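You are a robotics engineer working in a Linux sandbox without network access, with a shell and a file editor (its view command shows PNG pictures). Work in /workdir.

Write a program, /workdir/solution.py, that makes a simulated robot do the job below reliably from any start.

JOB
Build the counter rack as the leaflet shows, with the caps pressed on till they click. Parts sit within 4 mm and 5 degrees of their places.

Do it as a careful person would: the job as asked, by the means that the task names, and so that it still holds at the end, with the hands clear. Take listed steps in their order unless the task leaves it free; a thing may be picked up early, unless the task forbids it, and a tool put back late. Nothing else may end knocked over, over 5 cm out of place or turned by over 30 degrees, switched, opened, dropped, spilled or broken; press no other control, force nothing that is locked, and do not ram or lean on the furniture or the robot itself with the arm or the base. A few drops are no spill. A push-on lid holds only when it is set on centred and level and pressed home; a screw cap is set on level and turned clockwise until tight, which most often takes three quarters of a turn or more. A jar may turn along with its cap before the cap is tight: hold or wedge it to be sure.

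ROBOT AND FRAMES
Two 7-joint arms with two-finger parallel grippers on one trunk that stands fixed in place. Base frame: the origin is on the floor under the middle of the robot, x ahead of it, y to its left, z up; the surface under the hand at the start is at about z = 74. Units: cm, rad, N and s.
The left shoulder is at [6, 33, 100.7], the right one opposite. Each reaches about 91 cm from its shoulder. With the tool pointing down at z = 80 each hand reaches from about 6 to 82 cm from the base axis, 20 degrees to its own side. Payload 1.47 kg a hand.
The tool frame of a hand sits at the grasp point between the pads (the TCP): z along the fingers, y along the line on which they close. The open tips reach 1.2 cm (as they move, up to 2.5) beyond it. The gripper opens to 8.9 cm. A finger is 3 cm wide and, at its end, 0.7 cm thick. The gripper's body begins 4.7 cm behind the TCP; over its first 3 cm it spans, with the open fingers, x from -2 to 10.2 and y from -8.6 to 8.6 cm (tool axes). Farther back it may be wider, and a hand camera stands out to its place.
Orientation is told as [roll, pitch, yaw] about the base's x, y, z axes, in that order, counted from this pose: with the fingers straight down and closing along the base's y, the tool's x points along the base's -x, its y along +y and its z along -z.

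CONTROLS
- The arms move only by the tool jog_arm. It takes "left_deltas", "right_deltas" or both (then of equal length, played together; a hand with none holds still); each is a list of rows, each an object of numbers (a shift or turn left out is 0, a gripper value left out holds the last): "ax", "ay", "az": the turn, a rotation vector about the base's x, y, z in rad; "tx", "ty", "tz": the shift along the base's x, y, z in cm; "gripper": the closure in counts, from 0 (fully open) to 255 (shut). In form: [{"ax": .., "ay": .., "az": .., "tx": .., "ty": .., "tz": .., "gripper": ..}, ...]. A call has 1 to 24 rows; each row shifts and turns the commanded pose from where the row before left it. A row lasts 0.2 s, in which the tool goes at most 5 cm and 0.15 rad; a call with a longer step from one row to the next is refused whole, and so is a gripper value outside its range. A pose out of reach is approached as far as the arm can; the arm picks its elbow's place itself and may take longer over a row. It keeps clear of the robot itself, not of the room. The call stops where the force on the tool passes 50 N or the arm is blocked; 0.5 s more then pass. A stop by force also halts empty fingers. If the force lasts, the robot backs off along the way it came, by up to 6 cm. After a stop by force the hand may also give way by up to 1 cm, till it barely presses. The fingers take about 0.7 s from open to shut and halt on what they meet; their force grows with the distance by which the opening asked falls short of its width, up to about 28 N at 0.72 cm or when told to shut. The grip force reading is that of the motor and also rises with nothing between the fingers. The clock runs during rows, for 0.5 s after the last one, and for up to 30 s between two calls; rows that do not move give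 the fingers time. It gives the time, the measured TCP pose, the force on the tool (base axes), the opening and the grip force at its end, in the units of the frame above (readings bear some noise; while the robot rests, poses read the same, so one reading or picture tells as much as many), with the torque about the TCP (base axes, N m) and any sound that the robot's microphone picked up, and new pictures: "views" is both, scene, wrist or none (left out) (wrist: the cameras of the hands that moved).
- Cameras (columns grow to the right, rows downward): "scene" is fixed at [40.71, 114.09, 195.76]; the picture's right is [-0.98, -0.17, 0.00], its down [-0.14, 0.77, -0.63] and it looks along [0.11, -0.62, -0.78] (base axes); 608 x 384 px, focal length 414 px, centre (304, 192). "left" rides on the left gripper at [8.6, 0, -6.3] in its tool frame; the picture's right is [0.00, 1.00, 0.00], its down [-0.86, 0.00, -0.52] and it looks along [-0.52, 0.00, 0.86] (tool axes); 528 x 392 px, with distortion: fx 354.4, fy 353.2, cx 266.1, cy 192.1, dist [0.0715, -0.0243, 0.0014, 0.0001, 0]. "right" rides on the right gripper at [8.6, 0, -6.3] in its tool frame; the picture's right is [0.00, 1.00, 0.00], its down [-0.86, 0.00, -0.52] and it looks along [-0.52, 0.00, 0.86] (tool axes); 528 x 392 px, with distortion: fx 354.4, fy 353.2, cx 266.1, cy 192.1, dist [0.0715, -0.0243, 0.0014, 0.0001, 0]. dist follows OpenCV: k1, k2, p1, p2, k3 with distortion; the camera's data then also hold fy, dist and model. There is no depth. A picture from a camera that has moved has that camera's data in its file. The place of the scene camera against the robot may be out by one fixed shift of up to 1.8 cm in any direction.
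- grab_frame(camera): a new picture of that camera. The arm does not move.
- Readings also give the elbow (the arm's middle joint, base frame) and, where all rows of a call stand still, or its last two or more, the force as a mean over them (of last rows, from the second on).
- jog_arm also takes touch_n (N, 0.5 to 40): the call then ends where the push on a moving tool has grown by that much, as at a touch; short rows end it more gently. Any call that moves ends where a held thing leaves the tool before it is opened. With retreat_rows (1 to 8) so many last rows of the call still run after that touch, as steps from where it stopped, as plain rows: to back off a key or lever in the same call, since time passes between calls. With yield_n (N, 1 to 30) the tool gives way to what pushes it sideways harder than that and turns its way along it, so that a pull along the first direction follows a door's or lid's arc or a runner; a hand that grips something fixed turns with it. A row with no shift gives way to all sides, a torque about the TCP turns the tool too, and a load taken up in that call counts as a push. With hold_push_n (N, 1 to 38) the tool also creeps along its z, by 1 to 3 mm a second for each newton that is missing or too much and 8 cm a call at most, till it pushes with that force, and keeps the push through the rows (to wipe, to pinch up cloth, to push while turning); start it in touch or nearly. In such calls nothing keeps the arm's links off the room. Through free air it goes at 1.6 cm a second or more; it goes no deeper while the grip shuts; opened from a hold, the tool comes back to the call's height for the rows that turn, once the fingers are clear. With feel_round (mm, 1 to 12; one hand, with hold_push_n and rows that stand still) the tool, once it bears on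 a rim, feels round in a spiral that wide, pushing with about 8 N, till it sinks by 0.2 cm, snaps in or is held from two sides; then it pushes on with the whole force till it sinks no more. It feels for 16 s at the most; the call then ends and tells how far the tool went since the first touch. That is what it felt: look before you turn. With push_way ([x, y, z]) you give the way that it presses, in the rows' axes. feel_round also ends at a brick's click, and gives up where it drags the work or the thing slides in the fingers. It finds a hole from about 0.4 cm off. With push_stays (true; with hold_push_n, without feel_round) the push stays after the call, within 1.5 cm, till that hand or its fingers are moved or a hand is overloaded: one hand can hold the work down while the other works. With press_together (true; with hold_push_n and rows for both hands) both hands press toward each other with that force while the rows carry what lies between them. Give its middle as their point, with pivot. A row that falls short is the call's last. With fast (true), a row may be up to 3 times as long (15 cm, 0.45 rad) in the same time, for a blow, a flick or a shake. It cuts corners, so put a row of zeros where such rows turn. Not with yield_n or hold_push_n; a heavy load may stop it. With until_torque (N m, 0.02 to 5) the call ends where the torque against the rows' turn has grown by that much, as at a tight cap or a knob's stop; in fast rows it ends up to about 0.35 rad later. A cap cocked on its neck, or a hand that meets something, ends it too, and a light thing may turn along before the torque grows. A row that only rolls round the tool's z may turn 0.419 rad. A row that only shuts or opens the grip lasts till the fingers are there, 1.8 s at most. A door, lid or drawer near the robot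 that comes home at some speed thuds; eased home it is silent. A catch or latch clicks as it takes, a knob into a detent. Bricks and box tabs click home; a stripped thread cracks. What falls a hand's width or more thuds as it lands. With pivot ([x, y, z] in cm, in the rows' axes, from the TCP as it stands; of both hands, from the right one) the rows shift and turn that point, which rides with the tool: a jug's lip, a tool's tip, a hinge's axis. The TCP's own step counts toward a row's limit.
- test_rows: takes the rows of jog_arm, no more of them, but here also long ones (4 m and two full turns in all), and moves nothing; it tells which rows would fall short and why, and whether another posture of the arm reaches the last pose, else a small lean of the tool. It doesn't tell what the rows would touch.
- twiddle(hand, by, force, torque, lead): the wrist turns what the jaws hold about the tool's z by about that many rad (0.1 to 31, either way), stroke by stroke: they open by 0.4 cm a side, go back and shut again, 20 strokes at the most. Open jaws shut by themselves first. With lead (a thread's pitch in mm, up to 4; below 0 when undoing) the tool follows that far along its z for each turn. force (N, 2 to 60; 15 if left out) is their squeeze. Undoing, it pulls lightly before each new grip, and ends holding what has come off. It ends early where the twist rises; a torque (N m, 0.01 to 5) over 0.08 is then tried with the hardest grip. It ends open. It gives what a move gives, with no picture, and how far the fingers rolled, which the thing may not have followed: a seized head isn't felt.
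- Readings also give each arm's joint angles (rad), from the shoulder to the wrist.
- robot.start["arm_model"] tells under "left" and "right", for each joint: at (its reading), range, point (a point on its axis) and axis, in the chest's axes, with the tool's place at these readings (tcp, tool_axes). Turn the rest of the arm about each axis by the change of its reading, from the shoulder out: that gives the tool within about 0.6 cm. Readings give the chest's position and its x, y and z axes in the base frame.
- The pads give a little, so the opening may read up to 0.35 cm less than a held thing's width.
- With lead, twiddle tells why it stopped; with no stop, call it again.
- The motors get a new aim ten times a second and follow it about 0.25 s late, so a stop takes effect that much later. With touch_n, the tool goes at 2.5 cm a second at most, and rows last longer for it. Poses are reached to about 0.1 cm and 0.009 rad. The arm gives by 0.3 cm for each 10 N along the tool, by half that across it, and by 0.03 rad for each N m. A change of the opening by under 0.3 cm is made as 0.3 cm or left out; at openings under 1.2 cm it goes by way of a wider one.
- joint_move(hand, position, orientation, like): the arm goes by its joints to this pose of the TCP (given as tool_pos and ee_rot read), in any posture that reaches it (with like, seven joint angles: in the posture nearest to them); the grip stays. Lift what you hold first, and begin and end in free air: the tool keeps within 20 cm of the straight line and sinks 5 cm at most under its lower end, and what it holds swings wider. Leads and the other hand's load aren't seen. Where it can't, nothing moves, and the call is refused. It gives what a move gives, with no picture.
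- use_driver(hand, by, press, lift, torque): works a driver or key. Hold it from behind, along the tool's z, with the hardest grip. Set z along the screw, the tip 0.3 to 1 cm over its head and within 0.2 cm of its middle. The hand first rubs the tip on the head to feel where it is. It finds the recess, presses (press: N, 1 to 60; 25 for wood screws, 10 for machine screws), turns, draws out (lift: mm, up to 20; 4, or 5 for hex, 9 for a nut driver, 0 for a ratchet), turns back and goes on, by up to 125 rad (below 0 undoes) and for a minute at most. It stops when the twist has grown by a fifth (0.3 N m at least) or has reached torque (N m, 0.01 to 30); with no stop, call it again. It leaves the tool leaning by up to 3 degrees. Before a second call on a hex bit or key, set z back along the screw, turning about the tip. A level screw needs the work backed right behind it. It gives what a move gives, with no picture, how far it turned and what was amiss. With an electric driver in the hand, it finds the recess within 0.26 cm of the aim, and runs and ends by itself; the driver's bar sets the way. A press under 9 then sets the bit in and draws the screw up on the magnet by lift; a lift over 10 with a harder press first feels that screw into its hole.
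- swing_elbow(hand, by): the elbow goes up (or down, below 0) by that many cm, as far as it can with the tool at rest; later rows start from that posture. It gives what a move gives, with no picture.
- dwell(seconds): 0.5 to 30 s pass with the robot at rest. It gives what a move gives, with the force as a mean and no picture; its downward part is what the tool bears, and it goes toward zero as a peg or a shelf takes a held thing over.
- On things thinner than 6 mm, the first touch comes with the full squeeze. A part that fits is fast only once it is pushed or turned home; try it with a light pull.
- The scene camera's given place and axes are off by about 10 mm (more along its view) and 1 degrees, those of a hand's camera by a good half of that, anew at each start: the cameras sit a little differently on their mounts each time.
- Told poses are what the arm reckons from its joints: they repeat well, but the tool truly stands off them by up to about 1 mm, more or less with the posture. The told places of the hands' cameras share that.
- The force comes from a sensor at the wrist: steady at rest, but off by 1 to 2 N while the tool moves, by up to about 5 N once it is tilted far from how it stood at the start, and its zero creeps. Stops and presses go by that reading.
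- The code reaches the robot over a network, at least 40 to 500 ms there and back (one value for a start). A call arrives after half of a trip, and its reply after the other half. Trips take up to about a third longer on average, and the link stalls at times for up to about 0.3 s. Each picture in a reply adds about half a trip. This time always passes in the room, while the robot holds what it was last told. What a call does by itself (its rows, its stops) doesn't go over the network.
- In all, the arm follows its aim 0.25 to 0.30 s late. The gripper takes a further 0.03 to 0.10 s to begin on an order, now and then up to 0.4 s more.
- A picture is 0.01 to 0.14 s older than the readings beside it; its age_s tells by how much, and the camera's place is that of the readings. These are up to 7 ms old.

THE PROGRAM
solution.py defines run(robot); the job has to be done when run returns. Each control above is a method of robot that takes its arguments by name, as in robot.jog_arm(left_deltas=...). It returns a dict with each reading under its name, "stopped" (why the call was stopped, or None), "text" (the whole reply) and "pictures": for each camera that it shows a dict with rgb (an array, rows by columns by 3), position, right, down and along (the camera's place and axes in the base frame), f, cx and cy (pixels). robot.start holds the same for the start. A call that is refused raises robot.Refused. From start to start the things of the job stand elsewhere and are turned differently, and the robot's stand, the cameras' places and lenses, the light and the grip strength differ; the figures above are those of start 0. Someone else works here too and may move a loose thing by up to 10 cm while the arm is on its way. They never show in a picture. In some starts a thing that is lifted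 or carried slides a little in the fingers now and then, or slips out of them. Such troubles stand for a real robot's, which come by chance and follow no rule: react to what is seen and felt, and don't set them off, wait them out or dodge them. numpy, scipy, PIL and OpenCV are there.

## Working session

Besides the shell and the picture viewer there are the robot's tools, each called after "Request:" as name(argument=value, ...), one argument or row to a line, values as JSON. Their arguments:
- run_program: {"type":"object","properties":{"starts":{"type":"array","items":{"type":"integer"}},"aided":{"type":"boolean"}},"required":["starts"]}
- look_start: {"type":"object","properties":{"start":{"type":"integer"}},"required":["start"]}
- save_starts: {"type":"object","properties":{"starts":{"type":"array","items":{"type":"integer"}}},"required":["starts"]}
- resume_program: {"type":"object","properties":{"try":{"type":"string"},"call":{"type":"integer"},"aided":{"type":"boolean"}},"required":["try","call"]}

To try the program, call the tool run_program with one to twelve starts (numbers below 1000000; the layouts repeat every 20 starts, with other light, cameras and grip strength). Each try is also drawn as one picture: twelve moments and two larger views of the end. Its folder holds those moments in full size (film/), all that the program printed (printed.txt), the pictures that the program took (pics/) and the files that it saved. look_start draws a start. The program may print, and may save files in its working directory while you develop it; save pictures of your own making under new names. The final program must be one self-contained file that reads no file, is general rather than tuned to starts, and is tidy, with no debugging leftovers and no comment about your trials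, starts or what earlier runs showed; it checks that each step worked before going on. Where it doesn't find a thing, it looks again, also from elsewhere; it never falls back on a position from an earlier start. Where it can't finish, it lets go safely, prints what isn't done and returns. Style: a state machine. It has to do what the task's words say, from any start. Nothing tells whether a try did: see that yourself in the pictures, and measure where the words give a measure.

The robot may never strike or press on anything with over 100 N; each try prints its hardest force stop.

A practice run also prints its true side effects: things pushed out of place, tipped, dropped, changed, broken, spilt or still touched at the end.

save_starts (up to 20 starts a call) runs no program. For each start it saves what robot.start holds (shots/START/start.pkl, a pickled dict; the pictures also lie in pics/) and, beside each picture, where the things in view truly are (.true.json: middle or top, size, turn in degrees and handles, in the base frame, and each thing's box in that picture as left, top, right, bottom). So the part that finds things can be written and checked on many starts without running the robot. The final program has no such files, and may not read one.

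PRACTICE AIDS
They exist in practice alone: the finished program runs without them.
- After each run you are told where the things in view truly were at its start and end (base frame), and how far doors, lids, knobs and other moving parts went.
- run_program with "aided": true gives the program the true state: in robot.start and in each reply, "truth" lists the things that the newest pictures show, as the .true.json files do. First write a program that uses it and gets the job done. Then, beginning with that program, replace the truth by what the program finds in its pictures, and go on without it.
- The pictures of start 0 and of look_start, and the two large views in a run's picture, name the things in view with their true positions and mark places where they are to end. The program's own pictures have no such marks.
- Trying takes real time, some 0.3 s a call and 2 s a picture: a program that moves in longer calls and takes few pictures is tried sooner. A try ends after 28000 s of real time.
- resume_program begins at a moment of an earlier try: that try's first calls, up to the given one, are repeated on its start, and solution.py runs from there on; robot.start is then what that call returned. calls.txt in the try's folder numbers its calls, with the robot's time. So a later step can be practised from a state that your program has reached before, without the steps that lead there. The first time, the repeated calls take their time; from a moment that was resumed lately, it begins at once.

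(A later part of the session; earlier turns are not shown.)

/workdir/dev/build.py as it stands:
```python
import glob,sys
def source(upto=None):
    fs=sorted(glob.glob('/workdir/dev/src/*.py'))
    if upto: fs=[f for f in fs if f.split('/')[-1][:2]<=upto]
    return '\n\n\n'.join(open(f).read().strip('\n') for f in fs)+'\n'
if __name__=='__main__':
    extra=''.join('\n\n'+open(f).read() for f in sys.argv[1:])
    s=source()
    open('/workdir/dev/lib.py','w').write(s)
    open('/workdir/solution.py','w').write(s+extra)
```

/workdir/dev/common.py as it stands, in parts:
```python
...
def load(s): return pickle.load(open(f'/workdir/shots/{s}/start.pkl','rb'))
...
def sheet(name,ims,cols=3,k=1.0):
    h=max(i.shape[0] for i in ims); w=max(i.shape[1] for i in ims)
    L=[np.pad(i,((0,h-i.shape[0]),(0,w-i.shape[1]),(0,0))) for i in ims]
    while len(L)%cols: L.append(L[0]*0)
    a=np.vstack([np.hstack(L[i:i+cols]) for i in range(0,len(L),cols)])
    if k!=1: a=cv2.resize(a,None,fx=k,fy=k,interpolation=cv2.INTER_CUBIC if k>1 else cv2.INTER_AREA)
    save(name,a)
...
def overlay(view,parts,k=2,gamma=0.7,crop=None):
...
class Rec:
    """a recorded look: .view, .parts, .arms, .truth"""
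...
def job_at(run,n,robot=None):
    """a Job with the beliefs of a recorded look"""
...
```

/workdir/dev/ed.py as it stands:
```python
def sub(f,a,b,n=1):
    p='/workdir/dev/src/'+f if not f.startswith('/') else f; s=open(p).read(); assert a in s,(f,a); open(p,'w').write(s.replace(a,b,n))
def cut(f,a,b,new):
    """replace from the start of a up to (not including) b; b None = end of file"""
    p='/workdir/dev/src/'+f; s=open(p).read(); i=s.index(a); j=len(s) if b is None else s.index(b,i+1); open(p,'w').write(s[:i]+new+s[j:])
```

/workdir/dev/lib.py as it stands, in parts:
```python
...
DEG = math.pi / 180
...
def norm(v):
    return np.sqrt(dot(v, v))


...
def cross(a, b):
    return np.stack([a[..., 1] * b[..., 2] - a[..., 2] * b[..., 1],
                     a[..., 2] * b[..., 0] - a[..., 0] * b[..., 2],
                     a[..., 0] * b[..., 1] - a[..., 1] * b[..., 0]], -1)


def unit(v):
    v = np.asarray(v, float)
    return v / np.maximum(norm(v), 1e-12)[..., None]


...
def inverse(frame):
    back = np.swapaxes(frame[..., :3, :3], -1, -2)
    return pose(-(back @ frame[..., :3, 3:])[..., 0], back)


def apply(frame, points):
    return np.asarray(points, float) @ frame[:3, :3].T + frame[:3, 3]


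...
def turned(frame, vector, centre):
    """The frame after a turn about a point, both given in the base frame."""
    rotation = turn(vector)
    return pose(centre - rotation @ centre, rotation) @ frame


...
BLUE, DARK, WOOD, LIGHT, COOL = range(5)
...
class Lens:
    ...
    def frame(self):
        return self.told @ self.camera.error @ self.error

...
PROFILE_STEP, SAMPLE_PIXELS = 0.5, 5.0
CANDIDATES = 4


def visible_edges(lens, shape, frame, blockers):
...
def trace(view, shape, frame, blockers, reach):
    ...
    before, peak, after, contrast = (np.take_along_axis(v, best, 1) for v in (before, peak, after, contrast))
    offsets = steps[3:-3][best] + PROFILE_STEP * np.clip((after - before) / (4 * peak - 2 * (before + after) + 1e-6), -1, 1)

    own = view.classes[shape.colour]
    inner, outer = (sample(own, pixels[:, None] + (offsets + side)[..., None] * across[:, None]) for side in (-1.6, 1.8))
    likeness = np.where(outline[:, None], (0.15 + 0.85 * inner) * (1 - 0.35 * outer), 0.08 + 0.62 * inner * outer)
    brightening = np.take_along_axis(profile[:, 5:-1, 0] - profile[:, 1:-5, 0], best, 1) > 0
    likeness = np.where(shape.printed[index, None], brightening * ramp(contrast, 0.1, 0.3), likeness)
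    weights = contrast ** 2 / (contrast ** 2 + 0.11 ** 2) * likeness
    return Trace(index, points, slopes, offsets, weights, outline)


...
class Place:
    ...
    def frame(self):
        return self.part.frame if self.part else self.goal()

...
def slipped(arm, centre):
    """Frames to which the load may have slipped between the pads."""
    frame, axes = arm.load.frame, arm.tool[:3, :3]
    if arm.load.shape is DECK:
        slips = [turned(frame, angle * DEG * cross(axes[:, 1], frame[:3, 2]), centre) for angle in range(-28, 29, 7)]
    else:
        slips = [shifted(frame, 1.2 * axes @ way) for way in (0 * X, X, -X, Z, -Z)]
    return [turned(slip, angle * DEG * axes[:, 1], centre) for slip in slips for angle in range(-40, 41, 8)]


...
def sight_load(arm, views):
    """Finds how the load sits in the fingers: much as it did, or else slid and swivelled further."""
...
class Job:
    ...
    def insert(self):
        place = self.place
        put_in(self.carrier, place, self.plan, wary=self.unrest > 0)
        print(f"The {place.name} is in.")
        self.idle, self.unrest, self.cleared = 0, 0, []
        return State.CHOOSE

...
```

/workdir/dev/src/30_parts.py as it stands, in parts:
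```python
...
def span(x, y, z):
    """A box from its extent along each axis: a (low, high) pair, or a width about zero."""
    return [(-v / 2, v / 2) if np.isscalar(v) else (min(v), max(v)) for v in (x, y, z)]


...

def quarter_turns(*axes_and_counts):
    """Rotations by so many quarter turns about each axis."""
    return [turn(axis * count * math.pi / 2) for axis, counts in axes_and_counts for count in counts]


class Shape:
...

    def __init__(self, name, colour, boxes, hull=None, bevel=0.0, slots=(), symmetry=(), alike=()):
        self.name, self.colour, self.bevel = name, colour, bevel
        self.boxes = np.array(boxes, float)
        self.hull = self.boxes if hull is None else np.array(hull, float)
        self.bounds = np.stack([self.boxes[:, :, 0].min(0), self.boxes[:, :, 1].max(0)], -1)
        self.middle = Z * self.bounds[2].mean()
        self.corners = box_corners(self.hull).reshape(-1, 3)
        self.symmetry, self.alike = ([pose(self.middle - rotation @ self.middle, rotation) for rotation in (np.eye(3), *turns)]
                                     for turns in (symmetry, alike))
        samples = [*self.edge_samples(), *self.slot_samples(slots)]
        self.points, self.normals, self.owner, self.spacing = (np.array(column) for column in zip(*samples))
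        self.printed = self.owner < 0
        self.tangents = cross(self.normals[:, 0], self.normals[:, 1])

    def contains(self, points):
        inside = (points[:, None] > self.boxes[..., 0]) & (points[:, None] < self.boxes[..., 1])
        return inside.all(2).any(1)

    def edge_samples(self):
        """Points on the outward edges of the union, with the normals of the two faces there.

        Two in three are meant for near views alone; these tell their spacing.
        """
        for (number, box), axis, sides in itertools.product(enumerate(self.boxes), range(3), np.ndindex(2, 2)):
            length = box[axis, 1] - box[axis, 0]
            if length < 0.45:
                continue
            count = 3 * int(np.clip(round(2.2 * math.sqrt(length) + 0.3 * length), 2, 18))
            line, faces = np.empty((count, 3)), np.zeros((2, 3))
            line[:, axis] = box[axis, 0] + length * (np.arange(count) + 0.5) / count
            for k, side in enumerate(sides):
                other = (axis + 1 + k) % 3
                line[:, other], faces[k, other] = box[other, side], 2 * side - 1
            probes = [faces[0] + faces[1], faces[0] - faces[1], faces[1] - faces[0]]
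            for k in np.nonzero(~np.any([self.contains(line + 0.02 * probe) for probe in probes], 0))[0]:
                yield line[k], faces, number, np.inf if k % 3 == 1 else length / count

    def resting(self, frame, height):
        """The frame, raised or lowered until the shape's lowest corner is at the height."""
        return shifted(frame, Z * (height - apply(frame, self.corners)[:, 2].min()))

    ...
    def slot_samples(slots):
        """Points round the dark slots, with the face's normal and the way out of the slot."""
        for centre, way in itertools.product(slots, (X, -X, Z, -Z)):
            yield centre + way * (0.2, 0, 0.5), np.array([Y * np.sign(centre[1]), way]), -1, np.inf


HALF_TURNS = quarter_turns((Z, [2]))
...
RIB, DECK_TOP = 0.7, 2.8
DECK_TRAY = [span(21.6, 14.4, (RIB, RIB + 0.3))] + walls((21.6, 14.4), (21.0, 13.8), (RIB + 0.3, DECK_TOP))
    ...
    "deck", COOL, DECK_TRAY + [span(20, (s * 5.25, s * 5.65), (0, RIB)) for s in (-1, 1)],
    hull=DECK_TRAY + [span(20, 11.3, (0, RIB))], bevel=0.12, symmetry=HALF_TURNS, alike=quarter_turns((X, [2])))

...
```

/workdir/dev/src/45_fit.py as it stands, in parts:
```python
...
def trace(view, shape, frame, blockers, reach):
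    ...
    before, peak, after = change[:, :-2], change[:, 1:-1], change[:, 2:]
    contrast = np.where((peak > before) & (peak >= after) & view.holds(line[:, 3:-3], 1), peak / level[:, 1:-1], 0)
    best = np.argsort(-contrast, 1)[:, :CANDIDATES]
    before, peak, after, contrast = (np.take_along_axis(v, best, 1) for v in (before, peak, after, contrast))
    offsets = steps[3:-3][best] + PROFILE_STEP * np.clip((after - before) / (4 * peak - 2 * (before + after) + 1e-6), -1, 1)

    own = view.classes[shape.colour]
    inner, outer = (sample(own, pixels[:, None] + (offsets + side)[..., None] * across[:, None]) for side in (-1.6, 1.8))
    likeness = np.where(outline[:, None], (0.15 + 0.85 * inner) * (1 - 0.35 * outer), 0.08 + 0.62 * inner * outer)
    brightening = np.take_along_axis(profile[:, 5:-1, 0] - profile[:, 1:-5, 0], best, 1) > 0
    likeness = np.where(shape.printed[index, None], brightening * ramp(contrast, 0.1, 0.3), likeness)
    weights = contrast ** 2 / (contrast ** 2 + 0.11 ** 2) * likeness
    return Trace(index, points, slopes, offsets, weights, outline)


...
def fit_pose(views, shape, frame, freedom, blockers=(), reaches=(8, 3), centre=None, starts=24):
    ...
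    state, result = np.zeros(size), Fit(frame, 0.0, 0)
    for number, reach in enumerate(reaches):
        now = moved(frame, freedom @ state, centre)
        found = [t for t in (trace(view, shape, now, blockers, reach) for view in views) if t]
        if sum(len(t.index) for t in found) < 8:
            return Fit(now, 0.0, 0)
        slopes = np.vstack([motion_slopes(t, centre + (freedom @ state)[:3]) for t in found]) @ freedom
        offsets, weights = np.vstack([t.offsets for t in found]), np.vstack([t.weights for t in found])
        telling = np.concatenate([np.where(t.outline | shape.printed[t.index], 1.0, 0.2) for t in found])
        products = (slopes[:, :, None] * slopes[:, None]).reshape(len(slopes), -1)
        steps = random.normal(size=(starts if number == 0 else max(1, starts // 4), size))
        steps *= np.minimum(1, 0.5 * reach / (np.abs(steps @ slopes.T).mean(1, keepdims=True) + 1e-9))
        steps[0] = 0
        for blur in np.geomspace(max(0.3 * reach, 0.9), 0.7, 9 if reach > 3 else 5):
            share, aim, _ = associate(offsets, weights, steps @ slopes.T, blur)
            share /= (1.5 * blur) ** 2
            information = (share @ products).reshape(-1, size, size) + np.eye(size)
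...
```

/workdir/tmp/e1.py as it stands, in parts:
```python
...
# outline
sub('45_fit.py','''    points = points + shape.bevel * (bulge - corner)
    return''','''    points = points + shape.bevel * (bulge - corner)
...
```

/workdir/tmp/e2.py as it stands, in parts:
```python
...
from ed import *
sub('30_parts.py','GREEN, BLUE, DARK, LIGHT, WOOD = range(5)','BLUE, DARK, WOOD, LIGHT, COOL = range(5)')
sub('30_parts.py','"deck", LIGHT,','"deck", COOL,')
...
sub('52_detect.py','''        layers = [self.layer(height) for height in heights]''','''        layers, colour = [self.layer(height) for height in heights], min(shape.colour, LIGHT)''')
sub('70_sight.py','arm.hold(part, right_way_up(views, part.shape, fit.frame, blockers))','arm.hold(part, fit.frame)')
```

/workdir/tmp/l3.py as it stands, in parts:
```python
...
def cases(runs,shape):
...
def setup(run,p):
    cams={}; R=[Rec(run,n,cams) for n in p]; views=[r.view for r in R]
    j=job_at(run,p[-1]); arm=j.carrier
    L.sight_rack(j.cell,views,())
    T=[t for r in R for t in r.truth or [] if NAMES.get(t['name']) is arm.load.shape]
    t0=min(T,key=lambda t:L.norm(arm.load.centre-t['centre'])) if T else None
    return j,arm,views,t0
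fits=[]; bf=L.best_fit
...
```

```bash
cd /workdir; cat tmp/v2.py; cat dev/common.py | head -70
```

```text
import sys; sys.path.insert(0,'/workdir/dev')
from common import *
ims=[]
for a in sys.argv[2:]:
    run,ns=a.split(':')
    for n in ns.split(','):
        r=Rec(run,int(n)); ims.append(overlay(r.view,r.parts,k=float(sys.argv[1].split('x')[0]),gamma=.7))
sheet('a',ims,int(sys.argv[1].split('x')[1]))
import pickle, json, numpy as np, cv2
def load(s): return pickle.load(open(f'/workdir/shots/{s}/start.pkl','rb'))
def truth(s):
    out=[]
    for c in ['scene','left','right']:
        for t in json.load(open(f'/workdir/shots/{s}/pics/000_{c}.true.json'))['things']:
            if not any(o['name']==t['name'] and o['centre']==t['centre'] for o in out): out.append(t)
    return sorted(out,key=lambda t:t['name'])
def save(name,rgb): cv2.imwrite(f'/workdir/tmp/{name}.png',np.ascontiguousarray(rgb[...,::-1]))
def recs(n):
    import glob
    return pickle.load(open(glob.glob(f'/workdir/runs/{n:03d}_*/rec.pkl')[0],'rb'))
def sheet(name,ims,cols=3,k=1.0):
    h=max(i.shape[0] for i in ims); w=max(i.shape[1] for i in ims)
    L=[np.pad(i,((0,h-i.shape[0]),(0,w-i.shape[1]),(0,0))) for i in ims]
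    while len(L)%cols: L.append(L[0]*0)
    a=np.vstack([np.hstack(L[i:i+cols]) for i in range(0,len(L),cols)])
    if k!=1: a=cv2.resize(a,None,fx=k,fy=k,interpolation=cv2.INTER_CUBIC if k>1 else cv2.INTER_AREA)
    save(name,a)
def true_parts(T):
    """(shape, frame) from truth list; lying uprights are skipped"""
    import lib as L
    out=[]
    for t in T:
        sh={'rack upright':L.UPRIGHT,'rack beam':L.BEAM,'rack deck':L.DECK,'upright cap':L.CAP,'rack plinth':L.PLINTH,'upright holder':L.HOLDER}.get(t['name'])
        if sh is None or t['tilt']>3: continue
        R=L.turn(L.Z*(t['yaw']+90*(sh is L.HOLDER))*L.DEG)
        out.append((sh,L.pose(np.array(t['centre'])-R@sh.bounds.mean(1),R)))
    return out
def tool_of(state,h):
    import lib as L
    return L.pose(state[h+'_tool_pos'],L.Rotation.from_euler('xyz',state[h+'_ee_rot']).as_matrix()@L.TOOL_DOWN)
def view_of(r,cams):
    import lib as L
    h=r['h']; fb=L.finger_boxes(r['state'][h+'_opening'])[:8].copy(); fb[...,0]-=.1; fb[...,1]+=.1
    return L.View(r['pic'],cams[h],[(tool_of(r['state'],h),fb)])
def overlay(view,parts,k=2,gamma=0.7,crop=None):
    import lib as L
    im=cv2.resize((255*(view.rgb/255)**gamma).astype(np.uint8),None,fx=k,fy=k,interpolation=cv2.INTER_CUBIC)
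    for p in parts:
        i,P,o,ol=L.visible_edges(view,p.shape,p.frame,[q.blocker for q in parts if q is not p])
        for (u,v),a in zip((view.project(P)+.5)*k-.5,ol):
            cv2.circle(im,(int(u*16),int(v*16)),16,(255,0,0) if a else (255,255,0),-1,cv2.LINE_AA,4)
    if crop is not None:
        x0,y0,x1,y1=crop; im=im[int(y0*k):int(y1*k),int(x0*k):int(x1*k)]
    return im
def measure_faces(views,parts,shape,reach=3,blur=0.8):
    """offsets of each box face from the edge residuals"""
    import lib as L
    n=len(shape.boxes)*6; A=np.eye(n)*1e-2; b=np.zeros(n); D=[]
    for p in parts:
        if p.shape is not shape: continue
        for v in views:
            t=L.trace(v,shape,p.frame,[q.blocker for q in parts if q is not p],reach)
            if not t: continue
            t=L.Trace(*[x[~shape.printed[t.index]] for x in t]); J=np.zeros((len(t.index),n)); g=t.slopes@p.frame[:3,:3]
            for k in range(2):
                N=shape.normals[t.index,k]; ax=np.abs(N).argmax(1); side=(N.sum(1)>0).astype(int)
                J[np.arange(len(ax)),shape.owner[t.index]*6+ax*2+side]=g[np.arange(len(ax)),ax]
            D.append((J,t.offsets,t.weights))
    J,O,W=[np.vstack(x) for x in zip(*D)]; x=np.zeros(n)
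    for bl in np.geomspace(reach/2,blur,10):
        s,a,_=L.associate(O,W,J@x,bl); H=(J.T*s)@J+np.eye(n)*10; x=np.linalg.solve(H,(J.T*s)@a)
    return shape.boxes+x.reshape(-1,3,2),np.sqrt(np.diag(np.linalg.inv(H))).reshape(-1,3,2)
def survey(s):
    import glob
    return pickle.load(open(sorted(glob.glob(f'/workdir/runs/00[678]_start{s}/rec.pkl'))[-1],'rb'))
def survey_views(s):
    import lib as L
    cams={'left':L.Camera(),'right':L.Camera()}
```

```bash
cd /workdir; sed -n 70,140p dev/common.py; cat > tmp/v3.py <<'E'
import sys; sys.path.insert(0,'/workdir/tmp')
from l3 import *
ims=[]
for a in sys.argv[1:]:
    run,ns=a.split(':'); p=[int(x) for x in ns.split(',')]
    j,arm,views,t0=setup('013_'+run,p)
    try: L.sight_load(arm,views)
    except L.Setback: arm.load.frame=fits[-1].frame
    print(a,fits[-1].support,arm.opening,[ (round(f.support,2),int(f.count)) for f in fits[-2:]])
    ims+= [overlay(v,[arm.load],k=1.4,gamma=.8) for v in views]
sheet('a',ims,2)
E
python3 tmp/v3.py start12:423,426 start12:261,264 start9:499,503
```

```text
    cams={'left':L.Camera(),'right':L.Camera()}
    return [L.View(r['pic'],cams[r['h']],r['blockers']) for r in survey(s)]
def found_parts(s):
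    """parts as detected in the recorded survey, or from the truth where there is none"""
    import lib as L, os
    SH={x.name:x for x in (L.PLINTH,L.UPRIGHT,L.BEAM,L.DECK,L.CAP,L.HOLDER,L.LEAFLET)}
    if os.path.exists(f'/workdir/tmp/found{s}.pkl'): return [L.Part(SH[n],f) for n,f in pickle.load(open(f'/workdir/tmp/found{s}.pkl','rb'))]
    P=[L.Part(*p) for p in true_parts(truth(s))]
    if not any(p.shape is L.PLINTH for p in P): P.append(L.Part(L.PLINTH,L.pose((71,10,74),L.turn(-L.Z*np.pi/2))))
    P=[L.Part(p.shape,p.shape.resting(p.frame,74.)) for p in P]
    ref=found_parts(14); d=[p for p in P if p.shape is L.PLINTH][0].centre-ref[0].centre
    return P+[L.Part(p.shape,L.shifted(p.frame,d*(1,1,0))) for p in ref if p.shape in (L.LEAFLET,L.HOLDER) and not any(q.shape is p.shape for q in P)]
class Rec:
    """a recorded look: .view, .parts, .arms, .truth"""
    def __init__(s,run,n,cams=None):
        import lib as L, glob
        d=pickle.load(open(glob.glob(f'/workdir/runs/{run}/rec/{n}.pkl')[0],'rb')); s.d=d; s.h=d['h']
        SH={x.name:x for x in (L.PLINTH,L.UPRIGHT,L.BEAM,L.DECK,L.CAP,L.HOLDER,L.LEAFLET)}
        cam=(cams or {}).get(s.h) or L.Camera()
        if not cams or s.h not in cams: cam.error=d['error']; cam.table_tone=d['tone']
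        if cams is not None: cams[s.h]=cam
        s.view=L.View(d['pic'],cam,d['blockers']); s.truth=d['truth']; s.arms=d['arms']; s.parts=[]
        for nm,f,done in d['parts']:
            s.parts.append(L.Part(SH[nm],f)); s.parts[-1].done=done
def show(run,ns,k=1.5,cols=2,name='a',gamma=.7):
    sheet(name,[overlay(r.view,r.parts,k=k,gamma=gamma) for r in (Rec(run,n) for n in ns)],cols)
def job_at(run,n,robot=None):
    """a Job with the beliefs of a recorded look"""
    import lib as L
    r=Rec(run,n)
    class R: start=load(int(run.split('start')[1])%20); Refused=Exception
    j=L.Job(robot or R()); c=j.cell; c.unseen=[]; c.parts=r.parts
    for a in c.arms:
        d=r.arms[a.name]; a.tool,a.opening,a.joints,a.grip=d['tool'],d['opening'],d['joints'],d['grip']; a.pinch=a.opening
        a.load=None if d['load'] is None else c.parts[d['load']]
    j.places=L.rack_places([p for p in c.parts if p.shape is L.PLINTH][0])
    for pl in j.places:
        pl.part=next((p for p in c.parts if p.done and p.shape is pl.shape and L.norm(p.centre-L.apply(pl.goal(),p.shape.middle))<1.2),None)
    return j
start12:423,426 0.3109898109368203 0.31 [(np.float64(0.27), 210), (np.float64(0.31), 243)]
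start12:261,264 0.3696839584664791 0.31 [(np.float64(0.34), 276), (np.float64(0.37), 312)]
start9:499,503 0.33396134926368726 0.31 [(np.float64(0.3), 242), (np.float64(0.33), 303)]
```

View /workdir/tmp/a.png

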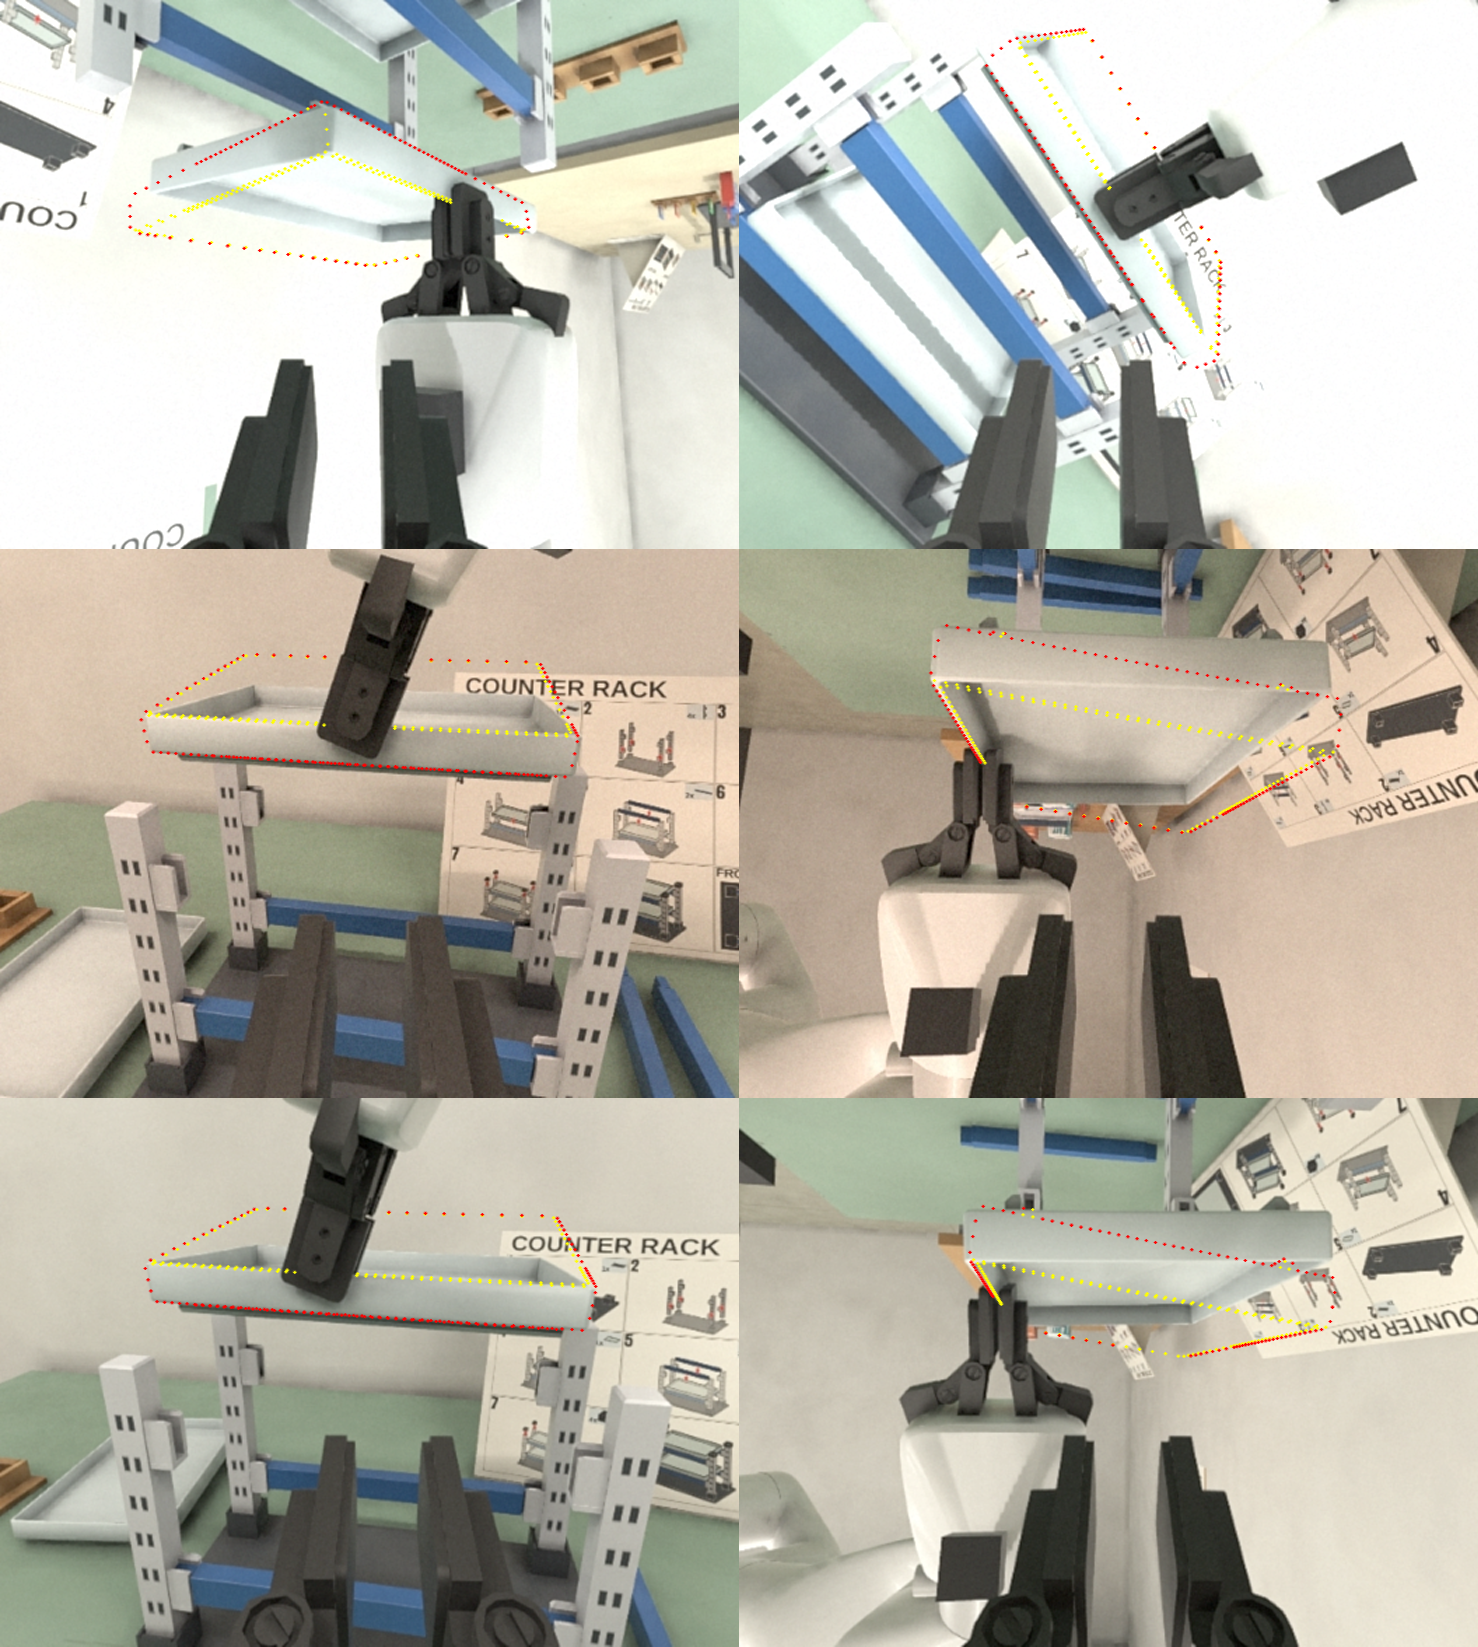

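```bash
cd /workdir; python3 - <<'E'
import sys; sys.path.insert(0,'dev')
from ed import *
sub('45_fit','weights = contrast ** 2 / (contrast ** 2 + 0.11 ** 2) * likeness','weights = contrast ** 2 / (contrast ** 2 + TELLING_CONTRAST[shape.colour] ** 2) * likeness')
sub('45_fit','CANDIDATES = 4\n','CANDIDATES = 4\nTELLING_CONTRAST = {BLUE: 0.11, DARK: 0.11, WOOD: 0.11, LIGHT: 0.11, COOL: 0.06}\n')
sub('70_sight','''        slips = [turned(frame, angle * DEG * cross(axes[:, 1], frame[:3, 2]), centre) for angle in range(-28, 29, 7)]
''','''        hinge = unit(cross(Z, axes[:, 1] * ((arm.load.centre - centre) @ axes[:, 1])))
        slips = [turned(frame, angle * DEG * hinge, centre) for angle in range(0, 29, 7)]
''')
E
cat dev/ed.py; python3 dev/build.py; tmp/l4 deck
```

```text
def sub(f,a,b,n=1):
    p='/workdir/dev/src/'+f if not f.startswith('/') else f; s=open(p).read(); assert a in s,(f,a); open(p,'w').write(s.replace(a,b,n))
def cut(f,a,b,new):
    """replace from the start of a up to (not including) b; b None = end of file"""
    p='/workdir/dev/src/'+f; s=open(p).read(); i=s.index(a); j=len(s) if b is None else s.index(b,i+1); open(p,'w').write(s[:i]+new+s[j:])
deck 95 sup [0.21 0.31 0.38 0.52 0.56] err [0.03 0.07 0.19 1.29 2.58] cpu [1.39 1.75 2.44 3.19 3.54]
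 start0 [251] 1 0.49 134 [ 0.39 0.62 -0.14] 2.0 2
 start0 [473, 477] 0 0.32 202 [ 0.37 -0.39 1.14] 11.4 25
 start12 [423, 426] 0 0.31 243 [ 0.06 -0.77 1.31] 5.7 4
 start12 [438, 441] 0 0.30 193 [ 0.17 0.09 -0.04] 0.1 1
 start12 [470, 472] 0 0.32 214 [ 0.04 0.4 -0.02] 1.0 1
 start12 [482, 484] 0 0.32 221 [ 0.17 0.35 -0. ] 1.0 1
 start12 [510, 512] 1 0.34 228 [0.21 0.59 0.02] 1.4 1
 start12 [520, 523] 0 0.21 191 [ 0.41 0.39 -0.1 ] 0.3 0
 start12 [536, 539] 0 0.31 281 [-0.24 -0.5 1.09] 7.6 0
 start18 [305, 309] 1 0.39 287 [0.25 0.28 0.77] 6.2 0
 start9 [499, 503] 1 0.33 303 [-0.15 -0.14 1.47] 8.4 3
 start12 [261, 264] 1 0.37 312 [0.13 0.24 1.16] 7.2 2
 start12 [414, 418] 0 0.29 173 [ 0.05 0.22 -0. ] 4.5 4
 start12 [432, 435] 1 0.34 170 [0.38 0.18 1.36] 7.6 4
 start12 [474, 477] 0 0.31 251 [ 0.3 0.4 -0.03] 1.5 1
 start12 [525, 531] 1 0.32 173 [0.64 0.29 0.02] 1.8 0
 start12 [545, 547] 0 0.32 234 [ 0.08 0.1 -0.1 ] 0.3 0
 start12 [573, 577] 0 0.31 177 [-0.3 0.3 -1.28] 9.5 1
 start18 [312, 316] 1 0.42 198 [0.09 0.15 2.57] 20.8 0
 start18 [732, 735] 0 0.27 179 [ 0.31 0.11 -0.08] 1.4 2
 start2 [486, 489] 0 0.30 214 [ 0.12 0.09 -0.04] 0.1 0
 start9 [243, 247] 0 0.31 226 [-0.09 0.08 -0. ] 0.5 0
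 start9 [345, 349] 1 0.33 205 [ 0.81 -0.59 -0.39] 1.0 0Traceback (most recent call last):
  File "<stdin>", line 3, in <module>
  File "/workdir/dev/ed.py", line 2, in sub
    p='/workdir/dev/src/'+f if not f.startswith('/') else f; s=open(p).read(); assert a in s,(f,a); open(p,'w').write(s.replace(a,b,n))
                                                               ~~~~^^^
FileNotFoundError: [Errno 2] No such file or directory: '/workdir/dev/src/45_fit'
```

```bash
cd /workdir; python3 - <<'E'
import sys; sys.path.insert(0,'dev')
from ed import *
sub('45_fit.py','weights = contrast ** 2 / (contrast ** 2 + 0.11 ** 2) * likeness','weights = contrast ** 2 / (contrast ** 2 + TELLING_CONTRAST[shape.colour] ** 2) * likeness')
sub('45_fit.py','CANDIDATES = 4\n','CANDIDATES = 4\nTELLING_CONTRAST = {BLUE: 0.11, DARK: 0.11, WOOD: 0.11, LIGHT: 0.11, COOL: 0.06}\n')
sub('70_sight.py','''        slips = [turned(frame, angle * DEG * cross(axes[:, 1], frame[:3, 2]), centre) for angle in range(-28, 29, 7)]
''','''        inward = axes[:, 1] * np.sign((arm.load.centre - centre) @ axes[:, 1])
        sag, hinge = math.asin(frame[:3, 2] @ inward), unit(cross(frame[:3, 2], inward))
        slips = [turned(frame, (angle * DEG - sag) * hinge, centre) for angle in range(0, 29, 7)]
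''')
E
python3 dev/build.py; tmp/l4 deck
```

```text
deck 95 sup [0.27 0.33 0.43 0.58 0.61] err [0.03 0.07 0.18 0.58 1.72] cpu [0.74 1. 1.54 2.11 2.37]
 start0 [251] 1 0.57 134 [ 0.37 0.6 -0.14] 2.0 2
 start12 [423, 426] 0 0.32 211 [0.08 0.24 0.04] 4.6 4
 start12 [510, 512] 1 0.37 229 [0.21 0.6 0.01] 1.4 1
 start12 [520, 523] 0 0.27 191 [-0.04 0.43 -0.05] 0.4 0
 start12 [536, 539] 0 0.28 204 [-0.95 -0.76 -0.13] 8.4 0
 start12 [474, 477] 1 0.33 249 [ 0.31 0.4 -0.03] 1.5 1
 start12 [513, 516] 1 0.35 229 [-0.09 0.48 0.09] 2.0 2
 start12 [525, 531] 1 0.38 174 [ 0.41 0.38 -0.06] 0.2 0
 start12 [573, 577] 1 0.34 175 [-0.31 0.2 -1.68] 12.4 1
 start18 [732, 735] 0 0.30 177 [ 0.39 -0.02 -0.11] 1.3 2
 start9 [345, 349] 1 0.39 207 [ 0.8 -0.58 -0.41] 0.9 0
```

```bash
cd /workdir; python3 tmp/v3.py start12:536,539 start12:573,577 start9:345,349 
```

```text
start12:536,539 0.2849486316264464 0.31 [(np.float64(0.26), 242), (np.float64(0.28), 204)]
start12:573,577 0.3392755030215008 0.31 [(np.float64(0.3), 183), (np.float64(0.34), 175)]
start9:345,349 0.3901914746741495 0.37 [(np.float64(0.37), 212), (np.float64(0.39), 207)]
```

View /workdir/tmp/a.png

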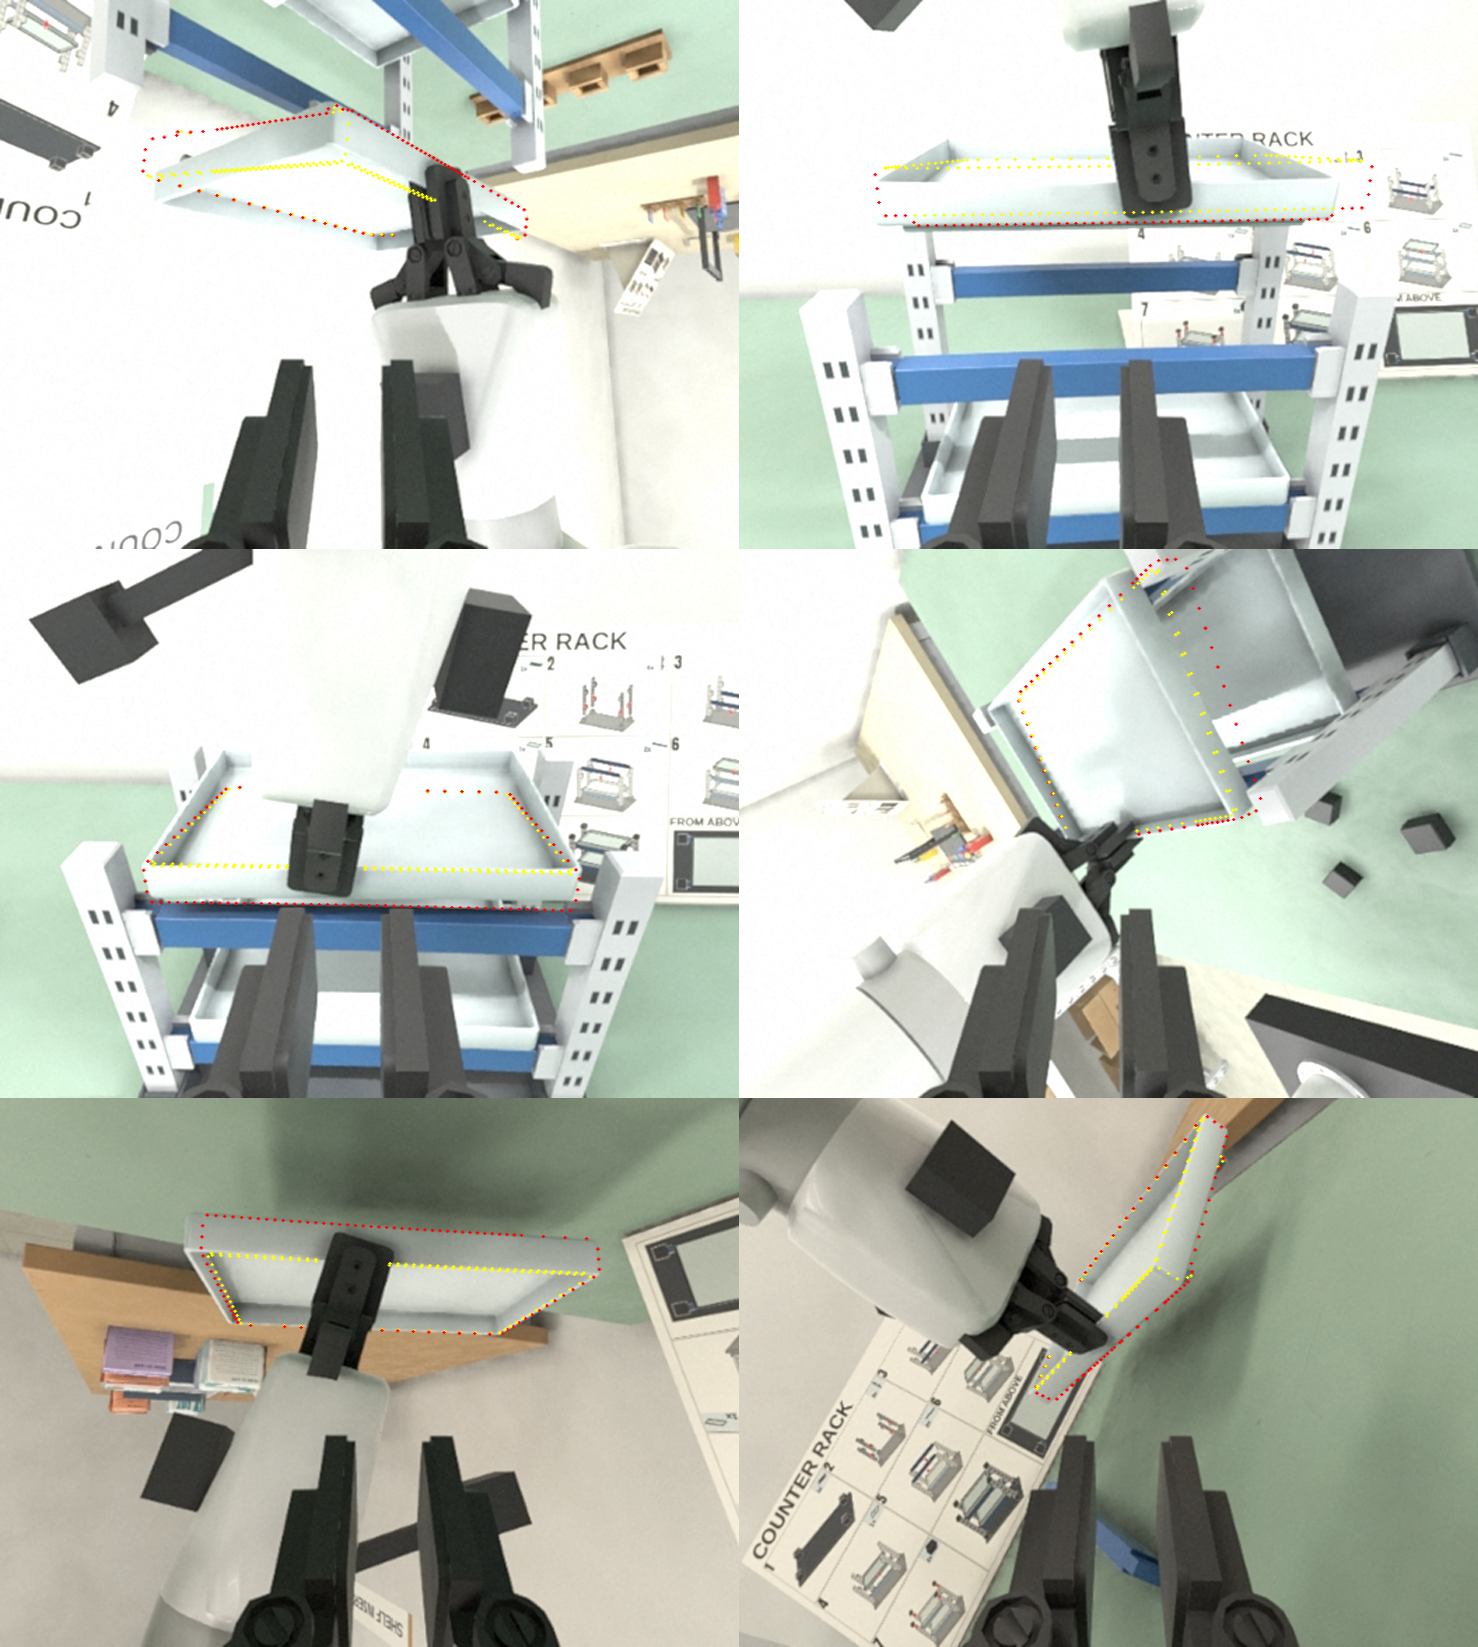

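```bash
cd /workdir; python3 - <<'E'
import sys; sys.path.insert(0,'dev')
from ed import *
sub('30_parts.py','bevel=0.0, slots=(), symmetry=(), alike=()):','bevel=0.0, slots=(), hollow=None, symmetry=(), alike=()):')
sub('30_parts.py','samples = [*self.edge_samples(), *self.slot_samples(slots)]','samples = [*self.edge_samples(), *self.crease_samples(hollow), *self.slot_samples(slots)]')
cut('30_parts.py','    def edge_samples(self):','    def resting(','''    def edge_samples(self):
        """Points on the outward edges of the union, with the normals of the two faces there."""
        for number, box in enumerate(self.boxes):
            for line, faces, spacings in box_edges(box):
                probes = [faces[0] + faces[1], faces[0] - faces[1], faces[1] - faces[0]]
                for k in np.nonzero(~np.any([self.contains(line + 0.02 * probe) for probe in probes], 0))[0]:
                    yield line[k], faces, number, spacings[k]

    @staticmethod
    def crease_samples(hollow):
        """Points on the inward edges of a hollow that is open at the top."""
        for line, faces, spacings in box_edges(np.array(hollow)) if hollow else ():
            if faces[:, 2].max() < 1:
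                yield from ((point, -faces, 0, spacing) for point, spacing in zip(line, spacings))

''')
sub('30_parts.py','''def quarter_turns(''','''def box_edges(box):
    """Points along each edge, the normals of its two faces and, for points meant for near views alone, their spacing."""
    for axis, sides in itertools.product(range(3), np.ndindex(2, 2)):
        length = box[axis, 1] - box[axis, 0]
        if length > 0.45:
            count = 3 * int(np.clip(round(2.2 * math.sqrt(length) + 0.3 * length), 2, 18))
            line, faces = np.empty((count, 3)), np.zeros((2, 3))
            line[:, axis] = box[axis, 0] + length * (np.arange(count) + 0.5) / count
            for k, side in enumerate(sides):
                other = (axis + 1 + k) % 3
                line[:, other], faces[k, other] = box[other, side], 2 * side - 1
            yield line, faces, np.where(np.arange(count) % 3 == 1, np.inf, length / count)


def quarter_turns(''')
sub('30_parts.py','hull=DECK_TRAY + [span(20, 11.3, (0, RIB))], bevel=0.12, symmetry=HALF_TURNS, alike=quarter_turns((X, [2])))','hull=DECK_TRAY + [span(20, 11.3, (0, RIB))], hollow=span(21.0, 13.8, (RIB + 0.3, DECK_TOP)), bevel=0.12,\n    symmetry=HALF_TURNS, alike=quarter_turns((X, [2])))')
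sub('45_fit.py','(1 - 0.35 * outer)','(1 - OUTP[shape.colour] * outer)')
sub('45_fit.py','shape.printed[t.index], 1.0, 0.2)','shape.printed[t.index], 1.0, TELL[shape.colour])')
sub('45_fit.py','CANDIDATES = 4\n','CANDIDATES = 4\nOUTP=[.35]*5; TELL=[.2]*5\n')
E
python3 dev/build.py; tmp/l4 deck; tmp/l4 deck "L.OUTP[4]=.7"; tmp/l4 deck "L.OUTP[4]=.7; L.TELL[4]=.5"
```

```text
deck 95 sup [0.24 0.32 0.42 0.56 0.59] err [0.03 0.07 0.2 0.53 1.38] cpu [0.81 1.28 1.88 2.34 2.55]
 start0 [251] 1 0.56 138 [ 0.39 0.64 -0.15] 2.1 2
 start12 [423, 426] 0 0.32 192 [ 0.1 0.12 -0.65] 10.5 4
 start12 [470, 472] 0 0.31 222 [ 0.19 0.35 -0.04] 1.5 1
 start12 [482, 484] 1 0.34 229 [ 0.31 0.41 -0.03] 1.0 1
 start12 [510, 512] 1 0.35 236 [0.22 0.59 0.02] 1.4 1
 start12 [520, 523] 0 0.24 204 [ 0.39 0.4 -0.11] 0.1 0
 start12 [536, 539] 0 0.28 210 [-0.9 -1.03 -0.15] 8.3 0
 start9 [447, 450] 1 0.39 197 [ 0.06 -0.31 -0.38] 0.6 1
 start12 [474, 477] 1 0.33 262 [ 0.35 0.36 -0. ] 1.1 1
 start12 [525, 531] 1 0.37 181 [ 0.26 0.42 -0.06] 0.8 0
 start12 [545, 547] 0 0.31 252 [ 0.08 0.1 -0.11] 0.3 0
 start18 [732, 735] 0 0.31 167 [-0.07 0.24 -0.11] 2.0 2
deck 95 sup [0.2 0.29 0.4 0.53 0.57] err [0.02 0.07 0.2 0.66 2.23] cpu [0.77 1.2 1.69 2.22 2.54]
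 start0 [251] 1 0.54 138 [ 0.39 0.63 -0.15] 2.0 2
 start0 [473, 477] 1 0.34 205 [ 0.39 -0.4 1.14] 11.4 25
 start12 [423, 426] 0 0.28 200 [ 0.03 0.46 -0.61] 10.4 4
 start12 [438, 441] 0 0.31 204 [ 0.17 0.11 -0.04] 0.0 1
 start12 [470, 472] 0 0.27 223 [ 0.19 0.34 -0.04] 1.5 1
 start12 [482, 484] 0 0.30 227 [0.25 0.32 0.01] 0.8 1
 start12 [510, 512] 1 0.35 242 [0.22 0.58 0.03] 1.4 1
 start12 [520, 523] 0 0.20 203 [ 0.39 0.4 -0.09] 0.3 0
 start12 [536, 539] 0 0.26 210 [-0.92 -1.07 -0.14] 8.3 0
 start12 [402, 404] 0 0.32 239 [0.16 0.18 0.03] 4.2 4
 start12 [414, 418] 0 0.31 179 [ 0.05 0.21 -0. ] 4.5 4
 start12 [474, 477] 0 0.28 262 [0.35 0.34 0.02] 1.1 1
 start12 [513, 516] 0 0.31 221 [0.03 0.23 0.13] 1.5 2
 start12 [525, 531] 1 0.33 180 [ 0.43 0.39 -0.05] 0.3 0
 start12 [545, 547] 0 0.32 251 [ 0.07 0.1 -0.1 ] 0.3 0
 start12 [573, 577] 1 0.41 210 [-0.52 -0.4 -2.13] 16.8 1
 start18 [732, 735] 0 0.30 168 [-0.08 0.25 -0.11] 2.0 2
 start2 [486, 489] 0 0.32 224 [ 0.15 0.08 -0.03] 0.2 0
 start9 [328, 332] 0 0.32 229 [-0.1 0.28 0.01] 1.9 2
deck 95 sup [0.2 0.24 0.36 0.47 0.49] err [0.02 0.06 0.19 0.59 2.23] cpu [0.86 1.38 1.92 2.56 2.66]
 start0 [251] 1 0.48 182 [ 0.39 0.63 -0.15] 2.0 2
 start12 [406, 409] 0 0.30 381 [0.21 0.27 0.04] 4.6 4
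 start12 [423, 426] 0 0.23 279 [ 0.03 0.46 -0.61] 10.4 4
 start12 [438, 441] 0 0.31 298 [ 0.16 0.1 -0.05] 0.1 1
 start12 [470, 472] 0 0.22 338 [ 0.18 0.33 -0.03] 1.5 1
 start12 [482, 484] 0 0.24 345 [0.25 0.32 0.01] 0.8 1
 start12 [510, 512] 0 0.28 366 [0.22 0.58 0.03] 1.4 1
 start12 [520, 523] 0 0.20 302 [-0.02 0.4 -0.07] 0.6 0
 start12 [536, 539] 0 0.21 293 [-0.92 -1.07 -0.14] 8.3 0
 start12 [565, 569] 0 0.32 312 [ 0.17 0.27 -0.02] 2.8 2
 start9 [499, 503] 0 0.31 356 [-0.05 0. -0. ] 3.4 3
 start12 [402, 404] 0 0.26 363 [0.16 0.18 0.03] 4.2 4
 start12 [414, 418] 0 0.26 251 [ 0.05 0.21 -0. ] 4.5 4
 start12 [460, 464] 0 0.31 295 [ 0.05 0.19 -0.06] 1.5 1
 start12 [474, 477] 0 0.24 382 [0.35 0.34 0.01] 1.1 1
 start12 [488, 491] 0 0.31 362 [ 0.04 0.09 -0.1 ] 2.0 1
 start12 [513, 516] 0 0.26 337 [0.03 0.23 0.13] 1.5 2
 start12 [525, 531] 0 0.27 251 [ 0.43 0.39 -0.05] 0.3 0
 start12 [545, 547] 0 0.28 365 [ 0.07 0.1 -0.1 ] 0.3 0
 start12 [573, 577] 1 0.34 273 [-0.52 -0.4 -2.13] 16.8 1
 start18 [732, 735] 0 0.29 241 [-0.08 0.25 -0.11] 2.0 2
 start2 [486, 489] 0 0.31 327 [ 0.15 0.08 -0.03] 0.2 0
 start9 [328, 332] 0 0.30 340 [-0.1 0.28 0.01] 1.9 2
```

```bash
cd /workdir; python3 - <<'E'
import sys; sys.path.insert(0,'dev')
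from ed import *
sub('45_fit.py','(1 - OUTP[shape.colour] * outer)','(1 - 0.35 * outer)')
sub('45_fit.py','shape.printed[t.index], 1.0, TELL[shape.colour])','shape.printed[t.index], 1.0, 0.2)')
sub('45_fit.py','OUTP=[.35]*5; TELL=[.2]*5\n','')
E
python3 dev/build.py; cat > tmp/s1.py <<'E'
import sys; sys.path.insert(0,'/workdir/tmp')
from l3 import *
out=[]
for run,p in cases(sorted(x[5:] for x in glob.glob('runs/013_*')),'deck'):
    j=job_at(run,p[-1]); arm=j.carrier; R=Rec(run,p[-1])
    T=[t for n in p for t in Rec(run,n).truth or [] if t['name']=='rack deck']
    if not T: continue
    t0=min(T,key=lambda t:L.norm(arm.load.centre-t['centre']))
    c=L.apply(L.inverse(arm.tool),np.array(t0['centre']))
    out.append((arm.opening,run[4:],p[-1],c.round(1),t0['tilt'],round(np.degrees(np.arcsin(arm.tool[2,1]))*np.sign(c[1]))))
for o in sorted(out,key=lambda o:o[0]):
    if o[0]>0.33 or o[4]+o[5]>4: print(*o)
print(np.percentile([o[0] for o in out],[0,25,50,75]))
E
python3 tmp/s1.py
```

```text
0.31 start12 441 [0.1 6.9 3.5] 1 5
0.37 start9 332 [1.8 6.9 4. ] 2 3
0.37 start9 342 [1.7 7.  4. ] 2 3
0.37 start9 349 [1.8 7.  4. ] 0 3
0.37 start9 658 [-0.2  7.   3.4] 0 3
0.37 start9 667 [-0.2  6.9  3.3] 0 4
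0.37 start9 679 [-0.2  6.9  3.4] 0 4
0.44 start0 461 [0.1 6.4 5.1] 16 0
0.44 start0 468 [0.2 6.5 5.1] 21 -4
0.44 start0 477 [0.1 6.4 5.3] 25 -8
[0.31 0.31 0.31 0.33]
```

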